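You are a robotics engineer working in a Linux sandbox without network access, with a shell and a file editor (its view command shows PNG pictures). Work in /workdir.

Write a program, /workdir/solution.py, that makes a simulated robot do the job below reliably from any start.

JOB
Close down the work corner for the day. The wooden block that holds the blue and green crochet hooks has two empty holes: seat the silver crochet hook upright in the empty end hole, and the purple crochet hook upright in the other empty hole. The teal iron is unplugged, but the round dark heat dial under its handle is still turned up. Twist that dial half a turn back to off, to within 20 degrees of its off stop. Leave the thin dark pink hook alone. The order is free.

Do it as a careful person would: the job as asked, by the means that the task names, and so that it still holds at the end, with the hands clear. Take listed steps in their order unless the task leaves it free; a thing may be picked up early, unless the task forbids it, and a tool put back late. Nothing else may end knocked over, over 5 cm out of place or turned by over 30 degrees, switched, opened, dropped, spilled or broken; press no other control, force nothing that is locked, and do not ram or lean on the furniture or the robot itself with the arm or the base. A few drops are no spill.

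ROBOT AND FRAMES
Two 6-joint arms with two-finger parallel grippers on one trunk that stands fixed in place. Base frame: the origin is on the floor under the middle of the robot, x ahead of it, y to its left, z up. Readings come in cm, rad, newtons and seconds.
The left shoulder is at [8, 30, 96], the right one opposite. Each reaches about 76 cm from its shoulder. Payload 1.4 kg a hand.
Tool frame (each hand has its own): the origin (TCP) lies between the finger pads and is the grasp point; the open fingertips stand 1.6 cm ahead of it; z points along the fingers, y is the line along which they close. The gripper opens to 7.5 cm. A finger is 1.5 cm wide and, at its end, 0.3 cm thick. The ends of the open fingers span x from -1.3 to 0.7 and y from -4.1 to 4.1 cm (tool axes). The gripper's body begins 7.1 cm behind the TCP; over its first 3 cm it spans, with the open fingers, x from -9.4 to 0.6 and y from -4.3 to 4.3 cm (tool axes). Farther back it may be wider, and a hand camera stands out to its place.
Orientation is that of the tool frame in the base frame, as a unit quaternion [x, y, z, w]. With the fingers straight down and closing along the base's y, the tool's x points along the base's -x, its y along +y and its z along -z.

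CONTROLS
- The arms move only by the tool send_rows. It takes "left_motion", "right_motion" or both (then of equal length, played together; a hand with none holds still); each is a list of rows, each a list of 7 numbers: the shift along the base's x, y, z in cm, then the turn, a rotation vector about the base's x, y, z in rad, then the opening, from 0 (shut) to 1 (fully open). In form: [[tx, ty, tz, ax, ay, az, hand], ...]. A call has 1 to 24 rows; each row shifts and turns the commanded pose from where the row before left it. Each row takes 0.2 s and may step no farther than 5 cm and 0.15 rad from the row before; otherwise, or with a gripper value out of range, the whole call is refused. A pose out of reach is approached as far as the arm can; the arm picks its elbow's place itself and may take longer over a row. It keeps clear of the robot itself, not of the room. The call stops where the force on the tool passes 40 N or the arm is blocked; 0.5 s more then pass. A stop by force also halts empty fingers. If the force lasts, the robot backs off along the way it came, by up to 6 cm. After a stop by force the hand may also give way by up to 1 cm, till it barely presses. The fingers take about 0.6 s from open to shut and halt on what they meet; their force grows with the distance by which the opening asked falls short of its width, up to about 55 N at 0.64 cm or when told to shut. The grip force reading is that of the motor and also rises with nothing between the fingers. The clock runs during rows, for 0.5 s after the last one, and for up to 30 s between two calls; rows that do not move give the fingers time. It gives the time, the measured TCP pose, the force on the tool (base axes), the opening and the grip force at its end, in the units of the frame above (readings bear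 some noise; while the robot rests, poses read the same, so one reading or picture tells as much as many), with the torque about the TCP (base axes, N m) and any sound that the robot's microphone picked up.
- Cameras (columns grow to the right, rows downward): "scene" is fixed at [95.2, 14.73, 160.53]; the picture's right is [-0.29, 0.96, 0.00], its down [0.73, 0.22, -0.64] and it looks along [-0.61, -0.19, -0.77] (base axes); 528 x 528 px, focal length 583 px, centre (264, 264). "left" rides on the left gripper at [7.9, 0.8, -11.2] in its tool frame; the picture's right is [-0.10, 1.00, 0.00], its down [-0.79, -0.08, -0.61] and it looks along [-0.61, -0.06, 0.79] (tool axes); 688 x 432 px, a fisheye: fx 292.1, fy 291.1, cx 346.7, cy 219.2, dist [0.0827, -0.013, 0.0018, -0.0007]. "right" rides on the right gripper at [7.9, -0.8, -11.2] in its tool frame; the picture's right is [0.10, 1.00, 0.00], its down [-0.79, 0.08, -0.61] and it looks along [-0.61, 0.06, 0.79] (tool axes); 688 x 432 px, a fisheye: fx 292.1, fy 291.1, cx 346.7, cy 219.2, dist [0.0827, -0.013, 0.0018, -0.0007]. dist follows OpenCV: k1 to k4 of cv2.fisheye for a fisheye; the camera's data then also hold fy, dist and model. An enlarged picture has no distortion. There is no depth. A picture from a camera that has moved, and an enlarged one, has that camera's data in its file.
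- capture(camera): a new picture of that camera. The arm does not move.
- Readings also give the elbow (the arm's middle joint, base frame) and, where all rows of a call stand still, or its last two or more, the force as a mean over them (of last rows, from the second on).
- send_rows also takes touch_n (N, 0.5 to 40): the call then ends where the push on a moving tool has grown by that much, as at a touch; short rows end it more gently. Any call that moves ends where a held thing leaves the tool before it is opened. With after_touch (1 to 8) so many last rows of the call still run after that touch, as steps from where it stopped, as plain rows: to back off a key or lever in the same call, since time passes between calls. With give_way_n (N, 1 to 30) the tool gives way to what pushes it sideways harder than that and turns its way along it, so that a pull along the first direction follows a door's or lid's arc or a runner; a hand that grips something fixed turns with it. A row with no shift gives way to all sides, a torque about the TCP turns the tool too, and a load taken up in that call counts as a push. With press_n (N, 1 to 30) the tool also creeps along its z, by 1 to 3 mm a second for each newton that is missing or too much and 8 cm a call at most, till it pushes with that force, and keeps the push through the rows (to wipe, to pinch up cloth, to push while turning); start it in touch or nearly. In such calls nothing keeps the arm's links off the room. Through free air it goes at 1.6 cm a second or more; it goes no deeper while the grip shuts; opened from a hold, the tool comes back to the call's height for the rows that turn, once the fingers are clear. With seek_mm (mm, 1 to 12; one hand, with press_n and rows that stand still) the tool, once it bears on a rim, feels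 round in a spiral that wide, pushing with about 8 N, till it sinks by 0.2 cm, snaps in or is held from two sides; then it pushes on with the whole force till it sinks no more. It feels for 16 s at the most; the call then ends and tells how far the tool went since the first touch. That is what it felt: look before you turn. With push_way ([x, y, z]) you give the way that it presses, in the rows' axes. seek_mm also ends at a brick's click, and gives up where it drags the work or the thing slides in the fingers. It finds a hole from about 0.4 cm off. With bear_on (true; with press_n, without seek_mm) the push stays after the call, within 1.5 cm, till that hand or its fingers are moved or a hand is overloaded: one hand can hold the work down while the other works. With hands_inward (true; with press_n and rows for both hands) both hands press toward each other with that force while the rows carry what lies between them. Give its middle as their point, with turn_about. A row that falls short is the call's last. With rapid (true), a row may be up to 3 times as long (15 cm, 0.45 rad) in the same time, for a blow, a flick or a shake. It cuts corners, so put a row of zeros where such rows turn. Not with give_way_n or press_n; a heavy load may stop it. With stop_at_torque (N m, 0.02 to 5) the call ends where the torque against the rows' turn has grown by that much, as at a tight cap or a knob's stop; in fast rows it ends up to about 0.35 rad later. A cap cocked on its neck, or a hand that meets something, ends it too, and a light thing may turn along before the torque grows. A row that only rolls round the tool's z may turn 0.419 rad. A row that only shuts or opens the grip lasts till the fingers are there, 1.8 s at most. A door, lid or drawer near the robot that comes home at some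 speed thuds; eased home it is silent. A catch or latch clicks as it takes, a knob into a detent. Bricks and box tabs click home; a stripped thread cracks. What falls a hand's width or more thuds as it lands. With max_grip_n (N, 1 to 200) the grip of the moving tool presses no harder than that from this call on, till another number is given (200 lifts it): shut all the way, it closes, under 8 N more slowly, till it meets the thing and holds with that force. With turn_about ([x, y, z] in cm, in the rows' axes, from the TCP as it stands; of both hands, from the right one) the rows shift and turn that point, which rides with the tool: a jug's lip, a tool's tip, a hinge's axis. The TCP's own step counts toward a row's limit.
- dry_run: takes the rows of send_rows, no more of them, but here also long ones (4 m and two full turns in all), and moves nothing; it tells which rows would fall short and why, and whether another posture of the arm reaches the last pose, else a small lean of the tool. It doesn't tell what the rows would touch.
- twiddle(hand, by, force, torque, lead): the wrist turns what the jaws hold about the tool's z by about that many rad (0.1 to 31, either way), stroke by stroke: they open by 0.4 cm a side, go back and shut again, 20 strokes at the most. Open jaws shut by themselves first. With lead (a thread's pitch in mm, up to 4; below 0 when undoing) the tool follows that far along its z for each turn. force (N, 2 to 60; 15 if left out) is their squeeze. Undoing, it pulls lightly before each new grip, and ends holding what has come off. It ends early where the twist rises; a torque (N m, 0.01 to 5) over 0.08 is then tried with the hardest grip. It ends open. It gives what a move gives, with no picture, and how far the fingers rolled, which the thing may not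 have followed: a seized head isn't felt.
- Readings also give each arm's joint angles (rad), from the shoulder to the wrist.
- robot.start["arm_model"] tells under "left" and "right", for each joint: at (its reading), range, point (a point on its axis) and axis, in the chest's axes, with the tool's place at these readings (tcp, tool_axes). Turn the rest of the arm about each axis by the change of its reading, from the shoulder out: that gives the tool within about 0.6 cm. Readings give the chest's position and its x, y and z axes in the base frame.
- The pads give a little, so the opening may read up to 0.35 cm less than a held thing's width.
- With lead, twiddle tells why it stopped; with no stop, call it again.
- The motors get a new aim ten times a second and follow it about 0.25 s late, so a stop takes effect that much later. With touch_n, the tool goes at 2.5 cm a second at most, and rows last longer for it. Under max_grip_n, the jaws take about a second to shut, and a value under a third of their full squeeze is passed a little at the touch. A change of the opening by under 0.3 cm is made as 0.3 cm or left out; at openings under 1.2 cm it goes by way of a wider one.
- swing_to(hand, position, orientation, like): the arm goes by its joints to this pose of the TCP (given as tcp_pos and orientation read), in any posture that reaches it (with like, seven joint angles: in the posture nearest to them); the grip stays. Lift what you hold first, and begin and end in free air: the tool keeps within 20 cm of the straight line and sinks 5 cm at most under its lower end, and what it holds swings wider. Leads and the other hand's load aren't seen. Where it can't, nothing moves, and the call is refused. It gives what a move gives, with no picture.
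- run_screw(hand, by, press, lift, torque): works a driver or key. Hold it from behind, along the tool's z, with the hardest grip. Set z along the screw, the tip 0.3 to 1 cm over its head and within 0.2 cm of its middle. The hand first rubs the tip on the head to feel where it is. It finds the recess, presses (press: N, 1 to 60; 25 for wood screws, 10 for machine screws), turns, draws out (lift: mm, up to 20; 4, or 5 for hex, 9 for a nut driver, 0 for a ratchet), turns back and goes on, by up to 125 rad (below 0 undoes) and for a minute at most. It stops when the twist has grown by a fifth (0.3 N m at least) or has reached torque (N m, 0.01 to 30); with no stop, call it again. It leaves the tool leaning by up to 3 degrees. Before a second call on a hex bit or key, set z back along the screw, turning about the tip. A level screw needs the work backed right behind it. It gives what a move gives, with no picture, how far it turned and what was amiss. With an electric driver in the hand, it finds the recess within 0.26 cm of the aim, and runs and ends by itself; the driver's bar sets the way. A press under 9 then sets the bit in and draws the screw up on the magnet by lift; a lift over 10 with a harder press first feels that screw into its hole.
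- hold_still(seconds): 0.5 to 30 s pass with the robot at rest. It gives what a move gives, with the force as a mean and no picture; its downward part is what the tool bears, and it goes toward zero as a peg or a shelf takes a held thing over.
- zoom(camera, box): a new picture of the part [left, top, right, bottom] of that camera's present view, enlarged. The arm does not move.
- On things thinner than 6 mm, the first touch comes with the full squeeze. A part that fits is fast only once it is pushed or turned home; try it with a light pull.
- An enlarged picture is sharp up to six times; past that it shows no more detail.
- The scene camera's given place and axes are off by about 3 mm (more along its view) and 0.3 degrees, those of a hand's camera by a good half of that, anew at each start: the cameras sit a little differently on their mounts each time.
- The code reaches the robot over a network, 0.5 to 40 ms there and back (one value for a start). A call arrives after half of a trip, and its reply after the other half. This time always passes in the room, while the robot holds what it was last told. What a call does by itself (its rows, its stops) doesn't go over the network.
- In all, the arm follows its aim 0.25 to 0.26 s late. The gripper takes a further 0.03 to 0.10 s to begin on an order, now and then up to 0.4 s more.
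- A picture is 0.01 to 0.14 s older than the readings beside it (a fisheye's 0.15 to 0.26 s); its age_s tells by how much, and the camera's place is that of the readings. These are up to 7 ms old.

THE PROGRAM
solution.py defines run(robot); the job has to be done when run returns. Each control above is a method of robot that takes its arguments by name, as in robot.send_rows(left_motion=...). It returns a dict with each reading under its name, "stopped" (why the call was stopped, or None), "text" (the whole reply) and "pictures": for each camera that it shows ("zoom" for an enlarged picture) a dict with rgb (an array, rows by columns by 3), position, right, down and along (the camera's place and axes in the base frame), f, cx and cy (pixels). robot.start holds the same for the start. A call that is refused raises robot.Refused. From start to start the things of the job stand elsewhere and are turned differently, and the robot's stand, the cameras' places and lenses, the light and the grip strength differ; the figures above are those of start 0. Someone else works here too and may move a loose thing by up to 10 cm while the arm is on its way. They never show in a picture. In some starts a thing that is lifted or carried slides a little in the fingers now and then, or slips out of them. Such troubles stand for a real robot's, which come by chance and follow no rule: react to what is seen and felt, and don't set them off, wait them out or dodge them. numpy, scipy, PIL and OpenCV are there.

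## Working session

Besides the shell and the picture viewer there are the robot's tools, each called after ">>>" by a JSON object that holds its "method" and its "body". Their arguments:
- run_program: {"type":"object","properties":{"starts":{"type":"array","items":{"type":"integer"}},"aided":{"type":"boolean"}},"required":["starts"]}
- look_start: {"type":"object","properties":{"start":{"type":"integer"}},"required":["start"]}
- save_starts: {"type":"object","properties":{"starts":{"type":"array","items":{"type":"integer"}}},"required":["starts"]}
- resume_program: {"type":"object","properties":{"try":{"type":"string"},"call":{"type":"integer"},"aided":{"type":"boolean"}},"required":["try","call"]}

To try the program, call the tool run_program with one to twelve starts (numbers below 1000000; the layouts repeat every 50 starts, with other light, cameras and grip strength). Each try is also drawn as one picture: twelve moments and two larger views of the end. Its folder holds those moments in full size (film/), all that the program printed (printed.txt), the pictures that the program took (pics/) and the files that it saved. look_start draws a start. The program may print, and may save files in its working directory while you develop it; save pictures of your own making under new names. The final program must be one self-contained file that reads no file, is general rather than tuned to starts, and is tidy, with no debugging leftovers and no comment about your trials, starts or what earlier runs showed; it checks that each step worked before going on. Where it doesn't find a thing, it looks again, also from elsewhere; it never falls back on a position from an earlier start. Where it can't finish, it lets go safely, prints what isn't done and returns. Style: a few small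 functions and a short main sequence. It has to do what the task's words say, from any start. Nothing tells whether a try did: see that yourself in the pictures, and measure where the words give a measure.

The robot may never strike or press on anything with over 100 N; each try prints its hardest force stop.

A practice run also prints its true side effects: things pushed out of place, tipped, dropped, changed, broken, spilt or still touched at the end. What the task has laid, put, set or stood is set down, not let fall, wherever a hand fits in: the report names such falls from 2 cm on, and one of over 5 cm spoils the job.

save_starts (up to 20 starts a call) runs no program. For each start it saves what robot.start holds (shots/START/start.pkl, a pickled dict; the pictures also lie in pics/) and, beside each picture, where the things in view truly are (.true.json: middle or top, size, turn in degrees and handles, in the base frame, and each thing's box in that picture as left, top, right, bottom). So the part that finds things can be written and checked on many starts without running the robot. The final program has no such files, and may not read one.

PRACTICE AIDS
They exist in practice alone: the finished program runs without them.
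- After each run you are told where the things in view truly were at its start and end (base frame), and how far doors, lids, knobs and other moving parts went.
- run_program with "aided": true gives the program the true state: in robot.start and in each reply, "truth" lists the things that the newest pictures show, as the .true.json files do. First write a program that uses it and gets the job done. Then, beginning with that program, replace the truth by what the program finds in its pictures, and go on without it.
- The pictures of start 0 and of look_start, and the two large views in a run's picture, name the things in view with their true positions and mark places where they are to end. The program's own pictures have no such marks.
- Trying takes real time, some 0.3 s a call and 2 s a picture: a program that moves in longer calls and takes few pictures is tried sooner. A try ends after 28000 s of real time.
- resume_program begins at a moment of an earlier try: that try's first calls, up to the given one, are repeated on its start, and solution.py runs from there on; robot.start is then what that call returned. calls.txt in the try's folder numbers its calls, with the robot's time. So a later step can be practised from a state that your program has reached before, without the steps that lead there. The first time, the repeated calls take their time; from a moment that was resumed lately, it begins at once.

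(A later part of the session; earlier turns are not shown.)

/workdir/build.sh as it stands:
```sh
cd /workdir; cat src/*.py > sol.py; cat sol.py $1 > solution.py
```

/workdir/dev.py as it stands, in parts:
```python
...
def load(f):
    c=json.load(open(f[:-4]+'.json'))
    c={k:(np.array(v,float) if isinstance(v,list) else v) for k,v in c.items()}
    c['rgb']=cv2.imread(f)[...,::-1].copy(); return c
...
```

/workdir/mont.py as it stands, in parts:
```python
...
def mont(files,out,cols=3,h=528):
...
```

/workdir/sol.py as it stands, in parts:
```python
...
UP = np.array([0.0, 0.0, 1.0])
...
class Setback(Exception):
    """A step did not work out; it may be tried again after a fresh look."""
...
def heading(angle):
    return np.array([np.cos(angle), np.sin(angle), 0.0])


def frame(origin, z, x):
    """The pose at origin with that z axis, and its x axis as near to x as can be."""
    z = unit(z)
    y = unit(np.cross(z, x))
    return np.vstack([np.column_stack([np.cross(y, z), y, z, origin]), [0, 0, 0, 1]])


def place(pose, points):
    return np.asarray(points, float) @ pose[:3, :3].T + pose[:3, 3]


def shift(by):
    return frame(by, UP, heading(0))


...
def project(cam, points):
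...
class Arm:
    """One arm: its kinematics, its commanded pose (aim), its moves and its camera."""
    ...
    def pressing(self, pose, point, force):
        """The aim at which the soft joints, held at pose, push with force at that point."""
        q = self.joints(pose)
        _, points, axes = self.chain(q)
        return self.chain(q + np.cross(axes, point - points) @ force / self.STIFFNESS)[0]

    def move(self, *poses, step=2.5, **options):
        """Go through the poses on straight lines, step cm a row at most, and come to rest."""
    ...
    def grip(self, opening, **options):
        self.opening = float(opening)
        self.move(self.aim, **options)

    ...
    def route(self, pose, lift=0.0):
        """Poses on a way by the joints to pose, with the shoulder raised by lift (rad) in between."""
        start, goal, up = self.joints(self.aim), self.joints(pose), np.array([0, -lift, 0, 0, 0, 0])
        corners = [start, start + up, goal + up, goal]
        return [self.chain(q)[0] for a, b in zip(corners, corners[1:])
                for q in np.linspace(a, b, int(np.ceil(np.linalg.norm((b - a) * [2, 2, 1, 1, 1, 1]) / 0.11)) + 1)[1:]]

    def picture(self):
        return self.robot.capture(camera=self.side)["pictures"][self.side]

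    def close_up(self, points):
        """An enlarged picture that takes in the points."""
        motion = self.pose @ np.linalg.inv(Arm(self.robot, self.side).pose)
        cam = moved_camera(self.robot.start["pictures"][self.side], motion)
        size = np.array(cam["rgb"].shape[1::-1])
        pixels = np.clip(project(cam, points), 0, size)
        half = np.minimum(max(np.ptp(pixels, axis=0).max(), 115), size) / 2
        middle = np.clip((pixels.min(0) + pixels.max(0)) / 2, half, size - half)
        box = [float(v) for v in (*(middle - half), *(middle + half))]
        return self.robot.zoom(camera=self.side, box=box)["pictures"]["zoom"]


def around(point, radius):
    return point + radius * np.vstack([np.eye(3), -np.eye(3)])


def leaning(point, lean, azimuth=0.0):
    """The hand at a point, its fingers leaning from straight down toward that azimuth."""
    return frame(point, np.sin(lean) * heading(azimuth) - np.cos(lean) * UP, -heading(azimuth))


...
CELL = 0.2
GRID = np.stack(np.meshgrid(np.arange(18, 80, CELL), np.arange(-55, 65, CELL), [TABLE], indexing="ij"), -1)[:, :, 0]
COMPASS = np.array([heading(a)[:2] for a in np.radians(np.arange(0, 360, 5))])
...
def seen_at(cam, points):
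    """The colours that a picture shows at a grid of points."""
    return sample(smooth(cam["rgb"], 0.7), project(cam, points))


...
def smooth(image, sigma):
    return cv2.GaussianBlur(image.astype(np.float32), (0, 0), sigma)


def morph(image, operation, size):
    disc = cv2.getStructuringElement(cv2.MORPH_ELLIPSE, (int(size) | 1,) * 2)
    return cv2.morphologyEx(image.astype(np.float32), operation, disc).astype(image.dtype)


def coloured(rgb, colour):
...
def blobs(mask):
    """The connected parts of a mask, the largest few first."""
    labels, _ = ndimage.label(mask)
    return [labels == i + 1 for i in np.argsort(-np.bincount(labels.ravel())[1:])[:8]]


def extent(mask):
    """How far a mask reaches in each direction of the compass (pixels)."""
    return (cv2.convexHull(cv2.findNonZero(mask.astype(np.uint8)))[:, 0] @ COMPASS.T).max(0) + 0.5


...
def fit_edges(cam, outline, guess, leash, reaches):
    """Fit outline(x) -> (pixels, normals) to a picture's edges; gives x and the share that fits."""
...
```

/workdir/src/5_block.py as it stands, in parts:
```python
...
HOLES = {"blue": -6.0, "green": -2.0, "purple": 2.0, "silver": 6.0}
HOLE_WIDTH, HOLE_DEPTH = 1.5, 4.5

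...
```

```bash
cd /workdir && cat lib0.py e3.py; echo ------; cat e4.py; echo -----; cat dev.py tr.py mont.py
```

```text
import numpy as np, cv2
from scipy.spatial.transform import Rotation as Rot
np.set_printoptions(precision=2,suppress=True,linewidth=200)
def unit(v): v=np.asarray(v,float); return v/np.linalg.norm(v)
def frame(z,x):
    z=unit(z); x=unit(np.asarray(x,float)-z*(z@x)); return np.column_stack([x,np.cross(z,x),z])
def rv(v): return Rot.from_rotvec(v).as_matrix()
def proj(c,p):
    d=np.atleast_2d(p)-c['position']
    x,y,z=d@c['right'],d@c['down'],d@c['along']
    if c.get('model')=='fisheye':
        r=np.hypot(x,y)+1e-9; t=np.arctan2(r,z); k=c['dist']
        td=t*(1+k[0]*t**2+k[1]*t**4+k[2]*t**6+k[3]*t**8)
        return np.c_[c['cx']+c['f']*td*x/r,c['cy']+c['fy']*td*y/r]
    return np.c_[c['cx']+c['f']*x/z,c['cy']+c['f']*y/z]
LO=np.array([-2.58,-1.535,0.035,-1.535,0.035,-2.059]);HI=np.array([3.02,2.059,3.054,1.535,3.106,2.059])
def ik(hand,p,R):
    "generic sign conventions: yaw about +z, side about normal, roll about tool z"
    base=np.array([6,30 if hand=='left' else -30,96.])
    W=p+R@[-4.33,0,-16.69]-base
    yaw=np.arctan2(W[1],W[0]); e=np.array([np.cos(yaw),np.sin(yaw),0]); n=np.array([-e[1],e[0],0])
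    z=R[:,2]; side=np.arcsin(np.clip(z@n,-1,1)); pitch=np.arctan2(z@e,z[2])%(2*np.pi)
    d=e*np.sin(pitch)+np.array([0,0,np.cos(pitch)])
    x0=np.cross(n,d); roll=np.arctan2(np.cross(x0,R[:,0])@z,x0@R[:,0])
    J=W-7.38*d; r,h=J@e-2,J[2]; L1,L2=26.4,25.23
    c=(r*r+h*h-L1*L1-L2*L2)/(2*L1*L2)
    if abs(c)>1: return None
    b=np.arccos(c); q2=np.arctan2(r,h)-np.arctan2(L2*np.sin(b),L1+L2*np.cos(b)); q3=b+0.2403
    return np.array([yaw,q2,q3,pitch-q2-q3,np.pi/2+side,roll])
def margin(hand,p,R):
    q=ik(hand,np.asarray(p,float),R)
    return -9 if q is None else min((q-LO).min(),(HI-q).min(),q[2]-0.45)
class Bot:
    def __init__(s,robot):
        s.r=robot; s.last=robot.start; s.cmd={h:s.pose(h) for h in('left','right')}; s.open={h:min(1,s.last[h+'_gripper_width']/7.5) for h in('left','right')}
        s.scene=robot.start['pictures'].get('scene') or robot.capture(camera='scene')['pictures']['scene']
    def pose(s,h): return np.array(s.last[h+'_tcp_pos']),Rot.from_quat(s.last[h+'_orientation']).as_matrix()
    def rows(s,h,rows,**k):
        s.last=s.r.send_rows(**{h+'_motion':[[float(v) for v in r] for r in rows]},**k); return s.last
    def move(s,h,p=None,R=None,g=None,step=3,turn=0.13,rest=0,**k):
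        p0,R0=s.cmd[h]; p=p0 if p is None else np.array(p,float); R=R0 if R is None else R
        if g is not None: s.open[h]=g
        w=Rot.from_matrix(R@R0.T).as_rotvec(); n=int(max(1,np.ceil(np.linalg.norm(p-p0)/step),np.ceil(np.linalg.norm(w)/turn)))
        rows=[[*((p-p0)/n),*(w/n),s.open[h]]]*n+[[0]*6+[s.open[h]]]*rest
        for i in range(0,len(rows),24):
            r=s.rows(h,rows[i:i+24],**k)
            if r['stopped']: print('STOP',r['stopped']); break
        s.cmd[h]=(p,R) if not r['stopped'] else s.pose(h)
        s.show(h,p,R); return r
    def show(s,h,p,R):
        pm,Rm=s.pose(h); r=s.last
        print(f"t{r['t']}",h,'at',pm,'err',pm-p,np.degrees(Rot.from_matrix(Rm@R.T).as_rotvec()),'F',r[h+'_wrist_force'],'T',r[h+'_torque'],'w',r[h+'_gripper_width'],r[h+'_gripper_force'],'q',r[h+'_joint angles'], r.get('sound',''))
    def szoom(s,p,half):
        c=s.scene;(u,v),=proj(c,p); h=c['f']*half/np.linalg.norm(np.array(p)-c['position'])
        u=np.clip(u,h,528-h);v=np.clip(v,h,528-h)
        return s.r.zoom(camera='scene',box=[u-h,v-h,u+h,v+h])
def thing(r,name): return [t for t in r['truth'] if t['name']==name]
from scipy.optimize import least_squares
from scipy import ndimage as ndi
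def ray(c,uv):
    uv=np.atleast_2d(uv).astype(float); x=(uv[:,0]-c['cx'])/c['f']; y=(uv[:,1]-c['cy'])/c.get('fy',c['f']); z=np.ones(len(x))
    if c.get('model')=='fisheye':
        k=c['dist']; t=np.linspace(0,1.6,400); r=np.hypot(x,y)+1e-9
        t=np.interp(r,t*(1+k[0]*t**2+k[1]*t**4+k[2]*t**6+k[3]*t**8),t); x,y,z=x/r*np.sin(t),y/r*np.sin(t),np.cos(t)
    d=np.c_[x,y,z]@np.array([c['right'],c['down'],c['along']]); return d/np.linalg.norm(d,axis=1)[:,None]
def onplane(c,uv,z):
    d=ray(c,uv); return c['position']+d*((z-c['position'][2])/d[:,2])[:,None]
ANG=np.linspace(0,2*np.pi,72,endpoint=False); DIRS=np.c_[np.cos(ANG),np.sin(ANG)]
def rings(prof): return np.vstack([np.c_[DIRS*r,np.full(72,z)] for r,z in prof])
def dial_mask(c):
    im=cv2.GaussianBlur(c['rgb'].astype(np.float32),(0,0),1.0)
    m=((im[...,0]<0.5*im[...,1])&(im[...,1]>25)).astype(np.uint8)
    m=cv2.morphologyEx(m,cv2.MORPH_OPEN,np.ones((3,3)));m=cv2.morphologyEx(m,cv2.MORPH_CLOSE,np.ones((7,7)))
    cs,_=cv2.findContours(m,cv2.RETR_EXTERNAL,cv2.CHAIN_APPROX_NONE)
    return cv2.convexHull(max(cs,key=cv2.contourArea))[:,0]
def sample(im,uv):
    uv=np.asarray(uv,np.float32); return cv2.remap(im,uv[...,0],uv[...,1],cv2.INTER_LINEAR,borderMode=cv2.BORDER_REPLICATE)
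def edges(c,uv,n,w):
    im=cv2.GaussianBlur(c['rgb'].astype(np.float32),(0,0),1.0)
    s=np.arange(-w,w+.01,0.5); P=uv[:,None]+n[:,None]*s[None,:,None]; t=n[:,None,::-1]*[1,-1]
    g=np.linalg.norm(sum(sample(im,P+n[:,None]+k*t)-sample(im,P-n[:,None]+k*t) for k in(-2,0,2))/3,axis=2)
    i=(g*(1-0.5*(s/w)**2)).argmax(1); k=np.arange(len(uv)); return P[k,i],g[k,i]
PROF=[(2.0,-1.0),(1.93,-0.2),(1.78,0)]
def dial_outline(c,p,prof=None):
    uv=proj(c,rings(prof or PROF)+p); return uv[(uv@DIRS.T).argmax(0)]
def fit_dial(c,p):
    h=dial_mask(c)
    p=least_squares(lambda p:(dial_outline(c,p)*DIRS).sum(1)-(h@DIRS.T).max(0)-2,p,loss='soft_l1').x
    for w in(12,7,4):
        e,g=edges(c,dial_outline(c,p),DIRS,w)
        s=least_squares(lambda p:((dial_outline(c,p)-e)*DIRS).sum(1),p,loss='cauchy');p=s.x
    return p,e,np.mean(np.abs(s.fun)<1.5)
def tip_px(c):
    g=cv2.GaussianBlur(c['rgb'].astype(np.float32),(0,0),1.0)
    m=(g.max(2)<100)&(g[...,0]>0.75*g[...,1]); m=ndi.binary_opening(m,iterations=3); l,_=ndi.label(m)
    yy,xx=np.nonzero(np.isin(l,[k for k in np.unique(l[-8,250:440]) if k])); k=yy<yy.min()+6
    return np.array([xx[k].mean(),yy.min()])
def fk(hand,q):
    base=np.array([6,30 if hand=='left' else -30,96.]); U=np.array([0,0,1.])
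    e=np.array([np.cos(q[0]),np.sin(q[0]),0]); n=np.cross(U,e); d=lambda a:e*np.sin(a)+U*np.cos(a)
    S=base+2*e; E=S+26.4*d(q[1]); J=E+25.23*d(q[1]+q[2]-0.2403); d4=d(q[1]+q[2]+q[3]); W=J+7.38*d4
    x0=np.cross(n,d4); z=d4*np.sin(q[4])-n*np.cos(q[4]); R=rv(z*q[5])@frame(z,x0); p=W-R@[-4.33,0,-16.69]
    return p,R,[(base,U),(S,n),(E,n),(J,n),(W,-x0),(W,z)]
KP=np.array([80,80,80,10,10,10.])
def bearing(hand,p,R,at,F):
    q=ik(hand,p,R); ax=fk(hand,q)[2]
    return fk(hand,q+np.array([np.cross(a,at-o)@F for o,a in ax])/100/KP)[:2]
def run(robot):
    b=Bot(robot)
    D=frame([0,0,-1],[-1,0,0])
    dial=np.array(thing(robot.start,'iron heat dial')[0]['centre'])+[0,0,.5]
    b.move('right',[38,-30,98],D,g=0,max_grip_n=20)
    R=frame([0.66,0.15,-0.75],[0,-1,0])
    tip=np.array([0.5,0.3,1.6])
    for back in (10,3):
        b.move('right',dial+[-1.8,0.5,0]-R@tip-R[:,2]*back,R,g=0.0,rest=2)
    def look():
        r=robot.zoom(camera='right',box=[270,90,420,240]); c=r['pictures']['zoom']
        return fit_dial(c,dial)[0]
    d=look(); log=[]
    def show(h,p,R):
        pm,Rm=b.pose(h); r=b.last
        q=ik(h,pm,Rm); log.append([ik(h,p,R)-q,[np.cross(a,pm-o)@r[h+'_wrist_force']/100+a@r[h+'_torque'] for o,a in fk(h,q)[2]]])
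        print('cmd',p+R@tip-d,'tip',pm+Rm@tip-d,'F',r[h+'_wrist_force'],'DIAL',thing(r,'iron heat dial')[0]['now'],thing(r,'iron heat dial')[0]['centre'][:2],thing(r,'iron')[0]['yaw'],r.get('heard',''))
    b.show=show
    def go(x,y,z,F=(0,0,0),**k):
        at=d+[x,y,z]; b.move('right',*bearing('right',at-R@tip,R,at,np.array(F,float)),**k)
    for N in (6,10):
        print('stroke')
        pol=lambda a,r=1.55:(r*np.cos(np.radians(a)),r*np.sin(np.radians(a)))
        go(*pol(145),1,step=1); go(*pol(145),0,step=.3); go(*pol(145),0,(0,0,-N),step=.6); look()
        for a,t in zip([145,145,160,175,190,205,220,235],[0.25,0.5]+[0.5]*6):
            go(*pol(a),0,(*pol(a+90,t*N),-N),step=.25)
            if a in(190,235): look()
        go(*pol(235),0,step=1);go(*pol(235),1.5,step=1)
    log=np.array(log)
    for j in range(6): print('K',j,np.polyfit(log[:,0,j],-log[:,1,j],1),np.corrcoef(log[:,0,j],log[:,1,j])[0,1])
    print(' '*3000)
------
import pickle
np.set_printoptions(precision=2,suppress=True,linewidth=200)
def run(robot):
    L,R=Arm(robot,'left'),Arm(robot,'right'); T=robot.start['truth']; D={'truth':T}
    get=lambda n:[t for t in T if t['name']==n]
    for a in (L,R): a.move(shift([-2,0,10])@a.aim)
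    R.move(*R.route(leaning([30,-24,106],0.45)),step=5); L.move(*L.route(leaning([28,19,108],0.28)),step=5)
    D['survey']=L.picture(); D['rsurvey']=R.picture(); D['scene']=robot.capture(camera='scene')['pictures']['scene']; D['survey_pose']=L.pose
    D['block']=L.close_up(around(get('hook stand')[0]['centre'],14))
    dial=np.array(get('iron heat dial')[0]['centre'])+.5*UP
    R.opening=0
    P=frame(dial+[-1.8,.5,0],[.66,.15,-.75],[0,-1,0])
    R.move(*R.route(P@shift([0,0,-14])),step=5); D['dial_far']=R.close_up(around(dial,8))
    R.move(P@shift([-.5,0,-5.5])); D['dial_near']=R.close_up(around(dial,4))
    R.move(P@shift([0,0,-14]));R.move(*R.route(leaning([30,-30,106],0.45)),step=5)
    for t in get('crochet hook'):
        if t['size'][1]<1: continue
        name='silver' if t['size'][1]>1.15 else 'purple'; c=np.array(t['centre'])
        D[name+'_far']=L.close_up(around(c,11))
    for t in get('crochet hook'):
        if t['size'][1]<1: continue
        name='silver' if t['size'][1]>1.15 else 'purple'; c=np.array(t['centre']); yaw=np.radians(t['yaw'])
        cands=[leaning(c-heading(yaw)*.9,.35,yaw)]+[leaning(c,l,yaw+f) for l in (0,-.2,-.4,.2) for f in (0,np.pi)]
        for P in cands:
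            P=shift(5*UP)@P@shift([0,0,-1.2])
            pts=place(P,[[x,y,z] for x in(-9.4,-4,1,9) for y in(-6,6) for z in (-6,-12)]); B=np.array(get('hook stand')[0]['centre'])
            if L.leeway(P)>0.15 and np.hypot(*(pts-B-[0,4,0])[:,:2].T).min()>5:
                L.opening=7.5
                L.move(*L.route(P,0.3),step=5); D[name+'_near']=L.close_up(around(c,9)); D[name+'_pose']=L.pose
                L.move(*L.route(leaning([28,19,108],0.28),.2),step=5);break
    pickle.dump(D,open('data.pkl','wb'))
-----
import json,glob,numpy as np,cv2
def load(f):
    c=json.load(open(f[:-4]+'.json'))
    c={k:(np.array(v,float) if isinstance(v,list) else v) for k,v in c.items()}
    c['rgb']=cv2.imread(f)[...,::-1].copy(); return c
def save(f,rgb): cv2.imwrite(f,rgb[...,::-1] if rgb.ndim==3 else rgb)
import json,pickle,numpy as np
def truth(s):
    out=[];seen=set()
    for c in ('scene','left','right'):
        for t in json.load(open(f'shots/{s}/pics/000_{c}.true.json'))['things']:
            k=(t['name'],tuple(t.get('centre',t.get('top'))))
            if k not in seen: seen.add(k); out.append(t)
    return out
def start(s): return pickle.load(open(f'shots/{s}/start.pkl','rb'))
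import sys,cv2,numpy as np
def mont(files,out,cols=3,h=528):
    ims=[]
    for f in files:
        im=cv2.imread(f) if isinstance(f,str) else f
        im=cv2.resize(im,(int(im.shape[1]*h/im.shape[0]),h),interpolation=cv2.INTER_AREA if h<im.shape[0] else cv2.INTER_CUBIC)
        if isinstance(f,str): cv2.putText(im,'/'.join(f.split('/')[-3::2])[-32:],(3,12),0,0.4,(0,0,255),1)
        ims.append(im)
    w=max(i.shape[1] for i in ims)
    ims=[np.pad(i,((0,0),(0,w-i.shape[1]),(0,0))) for i in ims]
    while len(ims)%cols: ims.append(ims[0]*0)
    cv2.imwrite(out,np.vstack([np.hstack(ims[i:i+cols]) for i in range(0,len(ims),cols)]))
if __name__=='__main__':
    mont(sys.argv[4:],sys.argv[1],int(sys.argv[2]),int(sys.argv[3]))
```

```bash
cd /workdir && sed -i 's/HOLE_WIDTH, HOLE_DEPTH = 1.5, 4.5/HOLE_WIDTH, HOLE_DEPTH = 1.3, 4.5/' src/5_block.py && cat > t.py <<'E'
import pickle,numpy as np,cv2
from mont import mont
D=pickle.load(open('runs/011_start6/data.pkl','rb'))
for t in D['truth']: print(t)
mont([D[k]['rgb'][...,::-1].copy() for k in ['survey','rsurvey']],'my/a.png',2,432)
mont([D[k]['rgb'][...,::-1].copy() for k in ['block','dial_far','dial_near','silver_far','purple_far','silver_near','purple_near','scene']],'my/b.png',4,400)
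a=cv2.imread('my/a.png');b=cv2.imread('my/b.png')
cv2.imwrite('my/c.png',np.vstack([np.pad(a,((0,0),(0,b.shape[1]-a.shape[1]),(0,0))),b]))
E
python3 t.py
```

```text
{'name': 'iron heat dial', 'centre': [53.0, -22.5, 81.9], 'handles': [[53.0, -22.5, 82.0]], 'moves': 'turns', 'axis': [0.0, 0.0, -1.0], 'pivot': [53.0, -22.5, 81.4], 'now': 180.0, 'shut_open': [0.0, 270.0]}
{'name': 'crochet hook', 'centre': [44.9, 10.4, 74.4], 'size': [14.9, 1.2, 0.9], 'yaw': -76.0, 'tilt': 0, 'foot_top_z': [74.0, 74.9]}
{'name': 'fourth hook slot', 'top': [62.0, 9.0, 75.0], 'size': [1.3, 1.3], 'yaw': -90.0}
{'name': 'crochet hook', 'centre': [58.6, 37.6, 74.4], 'size': [14.9, 1.1, 0.8], 'yaw': -6.0, 'tilt': 0, 'foot_top_z': [74.0, 74.8]}
{'name': 'third hook slot', 'top': [62.0, 13.0, 75.0], 'size': [1.3, 1.3], 'yaw': -90.0}
{'name': 'iron', 'centre': [53.0, -21.0, 81.6], 'size': [28.0, 11.5, 15.1], 'yaw': -90.0, 'tilt': 0, 'foot_top_z': [74.0, 89.1], 'handles': [[53.0, -22.0, 86.9]]}
{'name': 'yarn scale tare button', 'centre': [43.4, 43.5, 75.9], 'handles': [[43.4, 43.5, 76.1]], 'moves': 'slides', 'axis': [0.0, 0.0, -1.0], 'now': -0.0, 'shut_open': [0.0, 0.2]}
{'name': 'crochet hook', 'centre': [62.0, 21.0, 82.5], 'size': [14.9, 0.7, 0.5], 'yaw': 9.0, 'tilt': 90, 'foot_top_z': [75.0, 89.9]}
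{'name': 'crochet hook', 'centre': [61.5, 17.5, 82.4], 'size': [14.9, 0.9, 0.7], 'yaw': 136.0, 'tilt': 94, 'foot_top_z': [75.0, 89.9]}
{'name': 'yarn scale', 'centre': [52.0, 49.0, 74.9], 'size': [17.0, 22.0, 1.8], 'yaw': -90.0, 'tilt': 0, 'foot_top_z': [74.0, 75.8]}
{'name': 'hook stand', 'centre': [62.0, 15.0, 76.7], 'size': [16.0, 6.0, 5.5], 'yaw': -90.0, 'tilt': 0, 'foot_top_z': [74.0, 79.5]}
{'name': 'bead bowl', 'centre': [73.0, 31.0, 76.6], 'size': [11.6, 11.3, 5.1], 'yaw': -90.0, 'tilt': 0, 'foot_top_z': [74.0, 79.1]}
{'name': 'cotton lining', 'centre': [79.5, -25.4, 75.3], 'corners': [[89.3, -16.0, 75.3], [69.6, -14.7, 75.3], [68.5, -34.1, 75.3], [88.1, -35.4, 75.7]], 'top_z': 75.7, 'own_corners': [[69.6, -14.7, 75.3], [68.5, -34.1, 75.3], [88.1, -35.4, 75.7], [89.3, -16.0, 75.3]], 'lies_open': 1.0}
{'name': 'granny square', 'centre': [75.0, 47.0, 74.3], 'corners': [[82.9, 44.0, 74.3], [78.0, 54.9, 74.3], [67.1, 50.0, 74.3], [72.0, 39.1, 74.3]], 'top_z': 74.3, 'own_corners': [[67.1, 50.0, 74.3], [72.0, 39.1, 74.3], [82.9, 44.0, 74.3], [78.0, 54.9, 74.3]], 'lies_open': 1.0}
{'name': 'felt pressing mat', 'centre': [79.0, -19.5, 74.6], 'size': [36.0, 26.0, 1.2], 'yaw': -90.0, 'tilt': 0, 'foot_top_z': [74.0, 75.2]}
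{'name': 'crochet hook', 'centre': [78.0, 13.0, 74.2], 'size': [14.9, 0.5, 0.4], 'yaw': -90.0, 'tilt': 0, 'foot_top_z': [74.0, 74.4]}
```

View /workdir/my/c.png

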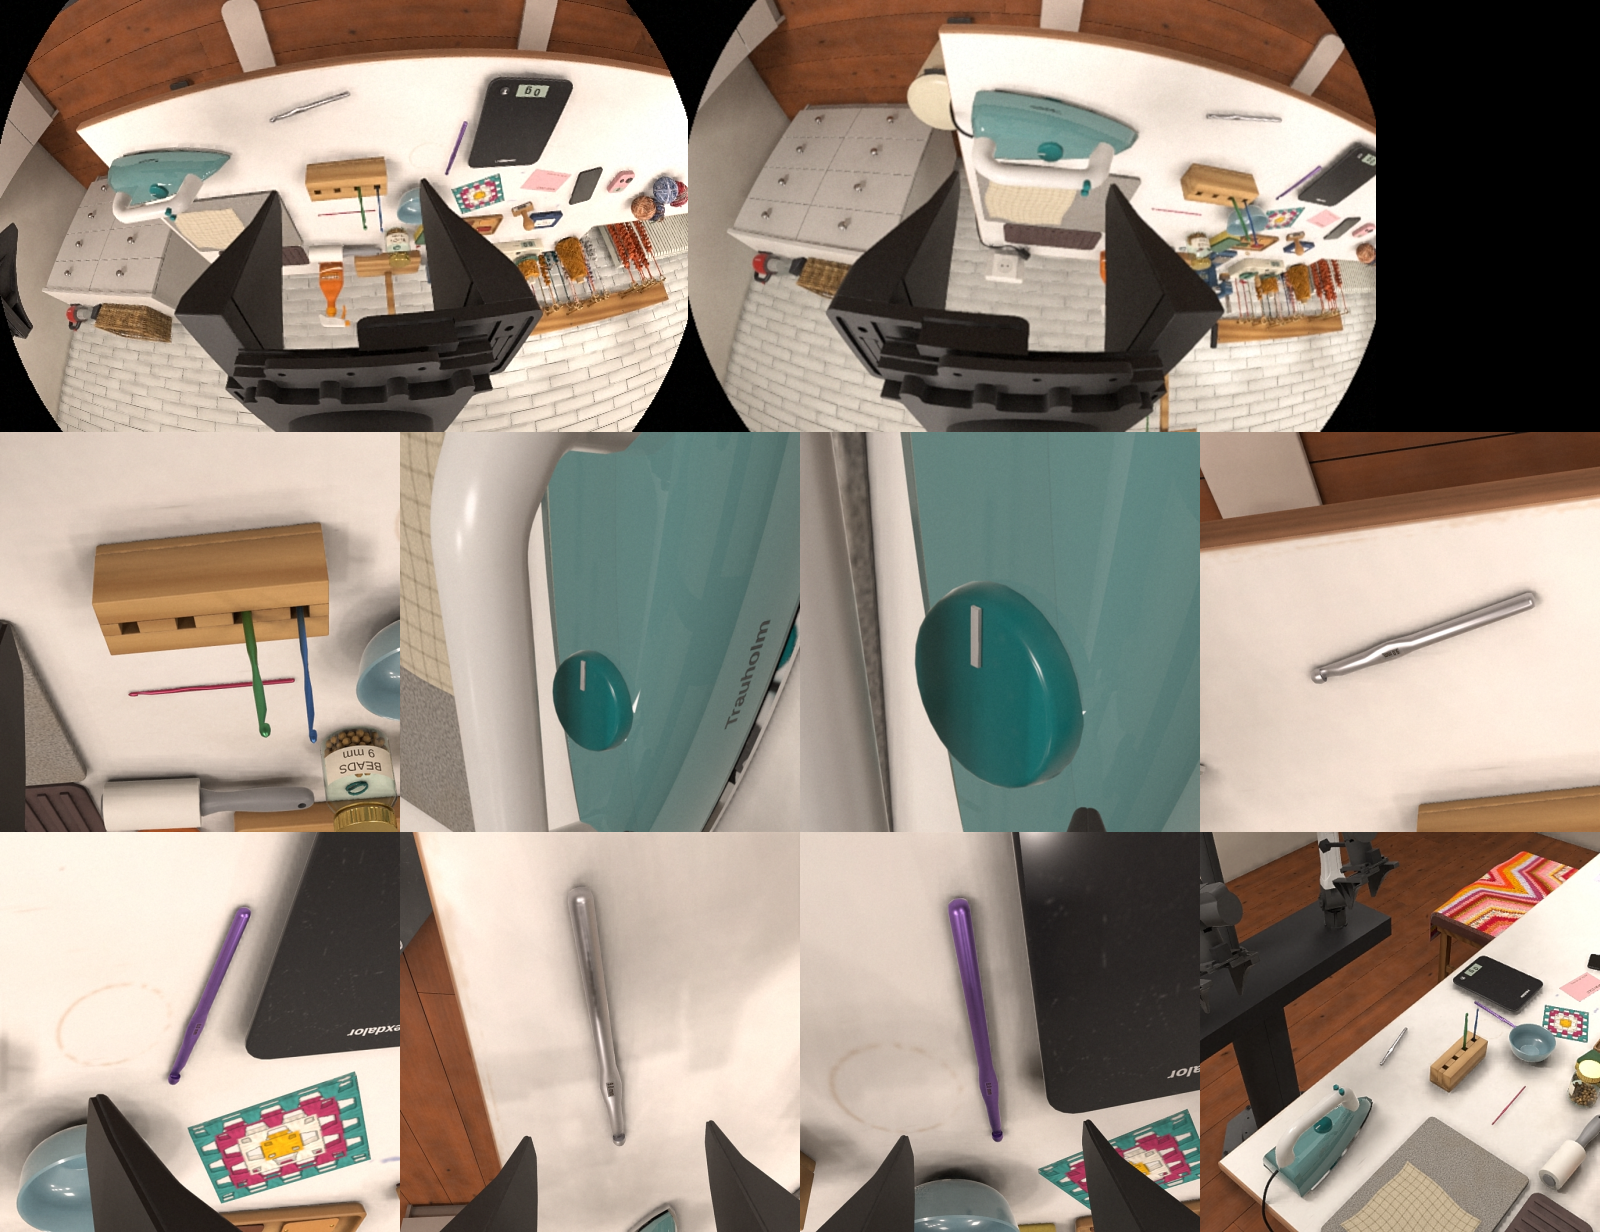

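```bash
cd /workdir && cat > src/4_dial.py <<'E'
# ---------------------------------------------------------------- the dial
# Its frame lies in the middle of its top, with x across the iron and away from the robot.

DIAL_HEIGHT = 8.4
DIAL_SHAPE = np.array([[*way * radius, z] for radius, z in ((2.0, -1.0), (1.93, -0.2), (1.78, 0.0)) for way in COMPASS])
DIAL_HAND = frame([0, 0, 0], [0.66, 0.15, -0.75], [0, -1, 0]) @ shift([-0.5, -0.3, -1.6])


def guess_dial(cam):
    """A rough pose of the dial: the dark round spot on the largest teal patch."""
    plan = seen_at(cam, GRID + DIAL_HEIGHT * UP)
    for iron in blobs(morph(coloured(plan, "teal"), cv2.MORPH_OPEN, 1.4 / CELL))[:1]:
        for spot in blobs(morph(iron & coloured(plan, "dark teal"), cv2.MORPH_OPEN, 1 / CELL))[:1]:
            if iron.sum() * CELL ** 2 > 90 and 4 < spot.sum() * CELL ** 2 < 30:
                across = np.linalg.eigh(np.cov(GRID[iron][:, :2].T))[1][:, 0]
                return frame(GRID[spot].mean(0) + DIAL_HEIGHT * UP, UP, [*across * np.sign(across[0]), 0])
    raise Setback("the dial is not in view")


def refit_dial(cam, dial):
    """The dial's pose in a close-up, from a rough one."""
    def outline(x):
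        pixels = project(cam, DIAL_SHAPE + x)
        return pixels[(pixels @ COMPASS.T).argmax(0)], COMPASS

    dark = morph(coloured(smooth(cam["rgb"], 1.5), "dark teal"), cv2.MORPH_OPEN, 5)
    for spot in blobs(morph(dark, cv2.MORPH_CLOSE, 9))[:2]:
        reach = extent(spot) + 1.5
        rough = least_squares(lambda x: (outline(x)[0] * COMPASS).sum(1) - reach, dial[:3, 3], loss="soft_l1").x
        middle, share = fit_edges(cam, outline, rough, np.ones(3), (12, 7, 4))
        if share > 0.5 and np.linalg.norm(middle - dial[:3, 3]) < 9:
            return frame(middle, UP, dial[:3, 0])
    raise Setback("the dial is not where it was expected")


def pointer_angle(cam, dial):
    """Where the dial's white pointer points, in degrees."""
    angles = np.arange(0, 360, 2)
    spots = [[heading(a) * radius + 0.15 * UP for radius in np.linspace(0.8, 1.6, 9)] for a in np.radians(angles)]
    rgb = seen_at(cam, place(dial, spots))
    white = ndimage.gaussian_filter1d((rgb[..., 0] > 0.8 * rgb[..., 1]).mean(1), 2, mode="wrap")
    if white.max() < 0.3:
        raise Setback("the dial's pointer is not in view")
    return angles[white.argmax()]


def look_at_dial(arm, dial, distances):
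    """Come up to the dial from the side, under the handle, and measure it at each distance."""
    for distance in distances:
        arm.move(dial @ shift([-1.8, 0.5, 0]) @ DIAL_HAND @ shift([0, 0, -distance]))
        dial = refit_dial(arm.close_up(around(dial[:3, 3], 3 + distance / 3)), dial)
    return dial


def stroke_dial(arm, dial, force):
    """Bear on the dial's rim with a fingertip and draw it a quarter turn counter-clockwise."""
    def fingertip(degrees, height=0.0, down=0.0, drag=0.0):
        point = 1.55 * heading(np.radians(degrees)) + height * UP
        push = dial[:3, :3] @ (drag * heading(np.radians(degrees + 90)) - down * UP)
        return arm.pressing(dial @ shift(point) @ DIAL_HAND, place(dial, point), push)

    arm.move(fingertip(145, 1.0), step=1)
    arm.move(fingertip(145), fingertip(145, 0, force), step=0.4)
    arm.move(*(fingertip(degrees, 0, force, force / 2) for degrees in range(145, 236, 15)), step=0.25)
    arm.move(fingertip(235), fingertip(235, 1.5), step=1)


E
sh build.sh; cat > t.py <<'E'
import pickle,numpy as np,cv2,time
from sol import *
np.set_printoptions(precision=2,suppress=True,linewidth=200)
for s in (0,6,8,11,14,16,24,27):
    D=pickle.load(open(f'runs/011_start{s}/data.pkl','rb'))
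    T=np.array([t for t in D['truth'] if t['name']=='iron heat dial'][0]['centre'])+[0,0,.5]
    out=[s]
    for k in ('scene','survey','rsurvey'):
        try: d=guess_dial(D[k]); out+=[k,d[:3,3]-T,round(np.degrees(np.arctan2(d[1,0],d[0,0])))]
        except Setback as e: out+=[k,'-']
    print(*out); out=['    ']
    for k in ('dial_far','dial_near'):
        try: d=refit_dial(D[k],d); out+=[d[:3,3]-T,pointer_angle(D[k],d)]
        except Setback as e: out+=[k,e]
    print(*out)
E
python3 t.py
```

```text
0 scene - survey [-1.67  1.56  0.  ] 6 rsurvey [-0.69  0.22  0.  ] -3
     [ 0.01 -0.01  0.  ] 266 dial_near the dial is not where it was expected
6 scene [0.16 0.33 0.  ] 11 survey [-2.86  3.82  0.  ] 8 rsurvey [0.17 2.31 0.  ] -3
     [-0.28  0.93  1.45] 266 [-0.39  0.45  1.17] 266
8 scene - survey [ 6.29 -7.8   0.  ] 14 rsurvey [ 1.43 -0.82  0.  ] -4
     [ 0.08 -0.28  1.1 ] 264 [-0.35 -0.21  0.76] 264
11 scene [-0.56  0.85  0.  ] 12 survey [ 0.37 -2.15  0.  ] 8 rsurvey [-1.16  0.11  0.  ] -4
     [-0.1   0.03 -0.36] 270 dial_near the dial is not where it was expected
14 scene [-0.03  0.21  0.  ] 36 survey [-1.11 -0.36  0.  ] 5 rsurvey [0.91 1.45 0.  ] -16
     [-0.33  0.67 -0.17] 274 dial_near the dial is not where it was expected
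16 scene [0.91 0.4  0.  ] 30 survey [-0.97  2.62  0.  ] 6 rsurvey [ 3.19 -0.59  0.  ] -1
     [0.53 0.46 2.74] 262 dial_near the dial is not where it was expected
24 scene - survey [-4.07  2.9   0.  ] 7 rsurvey [3.58 1.97 0.  ] -2
     [0.1  0.86 3.21] 260 [-0.41  0.77  2.48] 260
27 scene [-0.79  0.27  0.  ] -20 survey [ 5.03 -5.27  0.  ] 9 rsurvey [0.96 1.99 0.  ] -3
     [-0.11  0.82  1.82] 264 [-0.48  0.48  1.38] 262
```

```bash
cd /workdir && cat > t.py <<'E'
import pickle,numpy as np,cv2,time
from sol import *
from mont import mont
np.set_printoptions(precision=2,suppress=True,linewidth=200)
ims=[];ims2=[]
for s in (0,6,8,11,14,16,24,27):
    D=pickle.load(open(f'runs/011_start{s}/data.pkl','rb'))
    cam=D['dial_near']; im=cam['rgb'][...,::-1].copy()
    dark = morph(coloured(smooth(cam["rgb"], 1.5), "dark teal"), cv2.MORPH_OPEN, 5)
    cs,_=cv2.findContours(dark.astype(np.uint8),cv2.RETR_LIST,cv2.CHAIN_APPROX_NONE); cv2.drawContours(im,cs,-1,(0,0,255),1); ims.append(im)
    ims2.append(D['rsurvey']['rgb'][:260,170:520,::-1].copy())
mont(ims,'my/a.png',4,350);mont(ims2,'my/b.png',4,260)
cv2.imwrite('my/c.png',np.vstack([cv2.imread('my/a.png'),cv2.imread('my/b.png')]))
E
python3 t.py
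```

```text
(no output)
```

View /workdir/my/c.png

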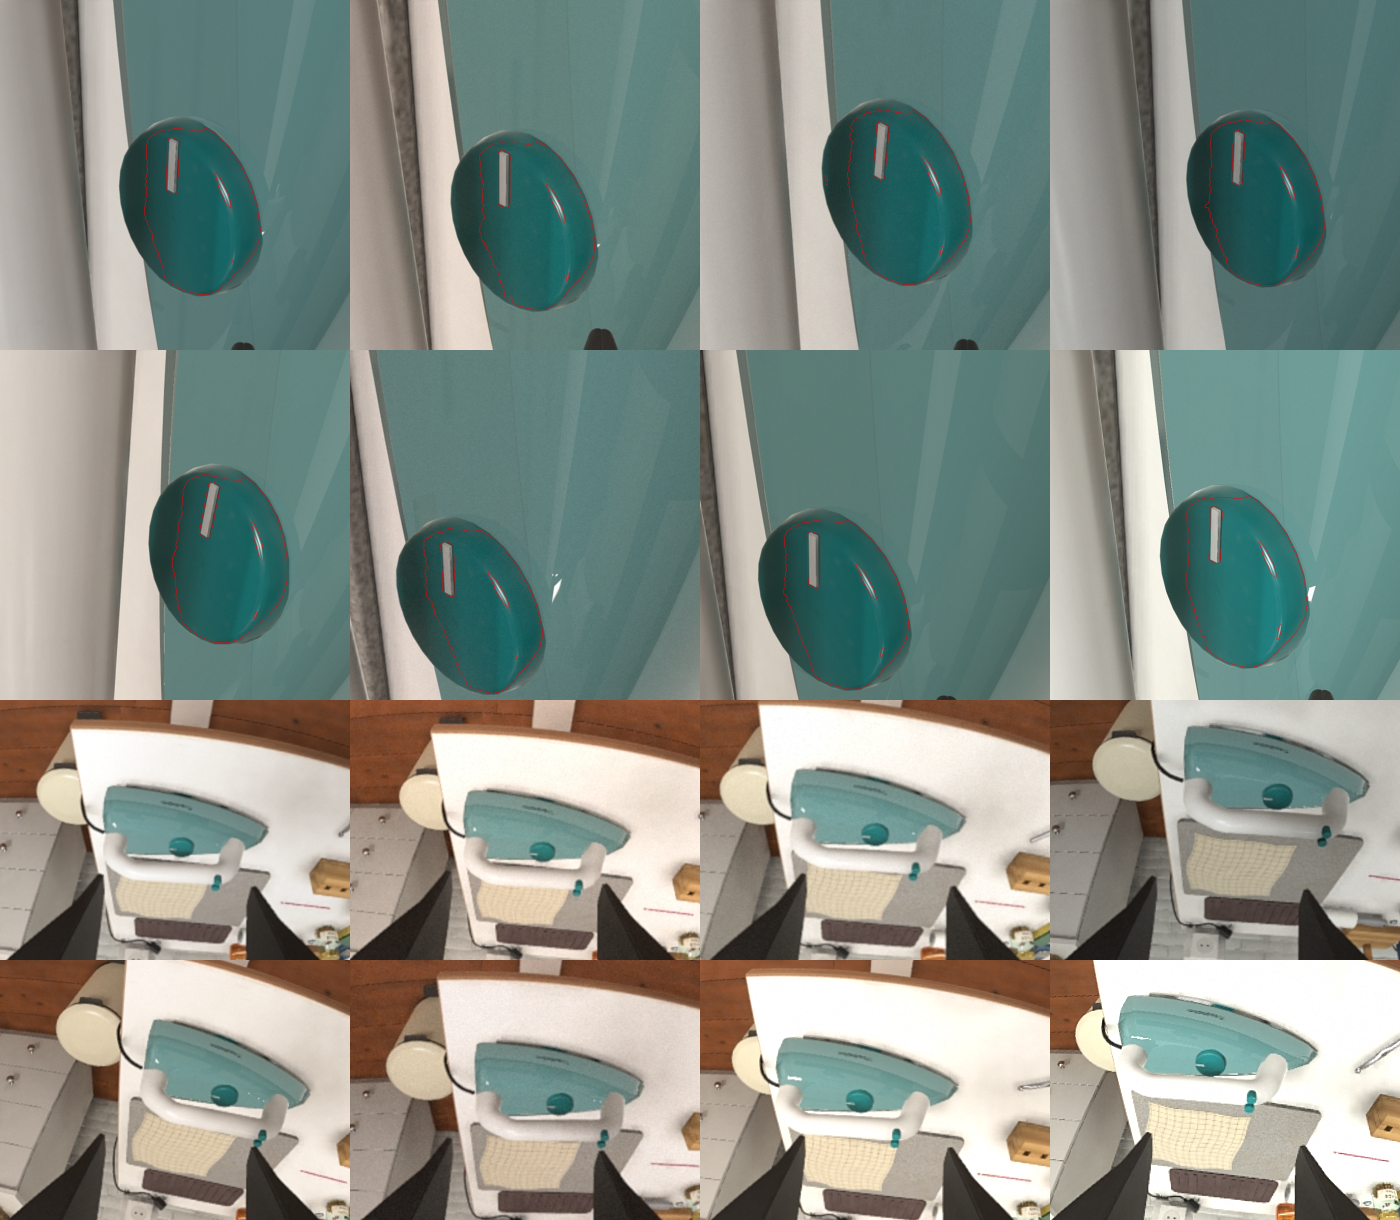

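```bash
cd /workdir && python3 - <<'E'
import re
p='src/4_dial.py'; s=open(p).read()
s=s.replace('''    dark = morph(coloured(smooth(cam["rgb"], 1.5), "dark teal"), cv2.MORPH_OPEN, 5)
    for spot in blobs(morph(dark, cv2.MORPH_CLOSE, 9))[:2]:
''','''    rgb = smooth(cam["rgb"], 1.5)
    body = np.median(np.append(rgb[coloured(rgb, "teal"), 0], 0))
    dark = (rgb[..., 0] < 0.65 * body) & (rgb[..., 1] > 1.2 * rgb[..., 0])
    for spot in blobs(morph(morph(dark, cv2.MORPH_CLOSE, 5), cv2.MORPH_OPEN, 15))[:2]:
''')
s+='''def turn_dial_off(arm, progress):
    """Stroke the dial until its pointer has gone half way round from where it was first seen."""
    dial = search(arm, guess_dial)
    arm.grip(0, max_grip_n=20)
    arm.move(*arm.route(dial @ shift([-1.8, 0.5, 0]) @ DIAL_HAND @ shift([0, 0, -15])), step=5)
    try:
        dial, turned = look_at_dial(arm, dial, (15, 8)), None
        for force in (9, 9, 9, 11, 11, 13, 13, 13, 13):
            dial = look_at_dial(arm, dial, (4,))
            angle = pointer_angle(arm.latest, dial)
            before, turned = turned, (angle - progress.setdefault("pointer", angle) + 90) % 360 - 90
            print('turned', turned, [t['now'] for t in arm.reply.get('truth',[]) if 'dial' in t['name']]) #DEBUG
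            if turned > 174 or (turned > 164 and before is not None and turned < before + 5):
                return
            stroke_dial(arm, dial, force)
        raise Setback("the dial does not follow the fingertip")
    finally:
        arm.move(arm.aim @ shift([0, 0, -12]))


'''
open(p,'w').write(s)
p='src/2_arm.py'; s=open(p).read()
s=s.replace('''        return self.robot.zoom(camera=self.side, box=box)["pictures"]["zoom"]
''','''        self.latest = self.robot.zoom(camera=self.side, box=box)["pictures"]["zoom"]
        return self.latest
''')
open(p,'w').write(s)
E
cat > e5.py <<'E'
np.set_printoptions(precision=2,suppress=True,linewidth=200)
def search(arm,f):
    arm.move(*arm.route(leaning([30,-24,106],0.45)),step=5)
    return f(arm.picture())
def run(robot):
    L,R=Arm(robot,'left'),Arm(robot,'right')
    for a in (L,R): a.move(shift([-2,0,10])@a.aim)
    try: turn_dial_off(R,{})
    except Setback as e: print(e)
E
sh build.sh e5.py; cat > t.py <<'E'
import pickle,numpy as np,cv2,time
from sol import *
np.set_printoptions(precision=2,suppress=True,linewidth=200)
for s in (0,6,8,11,14,16,24,27):
    D=pickle.load(open(f'runs/011_start{s}/data.pkl','rb'))
    T=np.array([t for t in D['truth'] if t['name']=='iron heat dial'][0]['centre'])+[0,0,.5]
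    out=[s];d=guess_dial(D['rsurvey'])
    for k in ('dial_far','dial_near'):
        try: d=refit_dial(D[k],d); out+=[d[:3,3]-T,pointer_angle(D[k],d)]
        except Setback as e: out+=[k,e]
    print(*out)
E
python3 t.py
```

```text
0 [ 0.01 -0.02  0.01] 266 dial_near the dial is not where it was expected
6 [-0.29  0.92  1.46] 266 [-0.39  0.44  1.18] 266
8 [ 0.07 -0.28  1.1 ] 264 [-0.33 -0.19  0.75] 264
11 [-0.1   0.02 -0.35] 270 dial_near the dial is not where it was expected
14 [-0.36  0.65 -0.14] 274 dial_near the dial is not where it was expected
16 [0.54 0.47 2.73] 262 dial_near the dial is not where it was expected
24 [0.1  0.86 3.22] 260 dial_near the dial is not where it was expected
27 [-0.11  0.82  1.82] 264 [-0.48  0.48  1.38] 264
```

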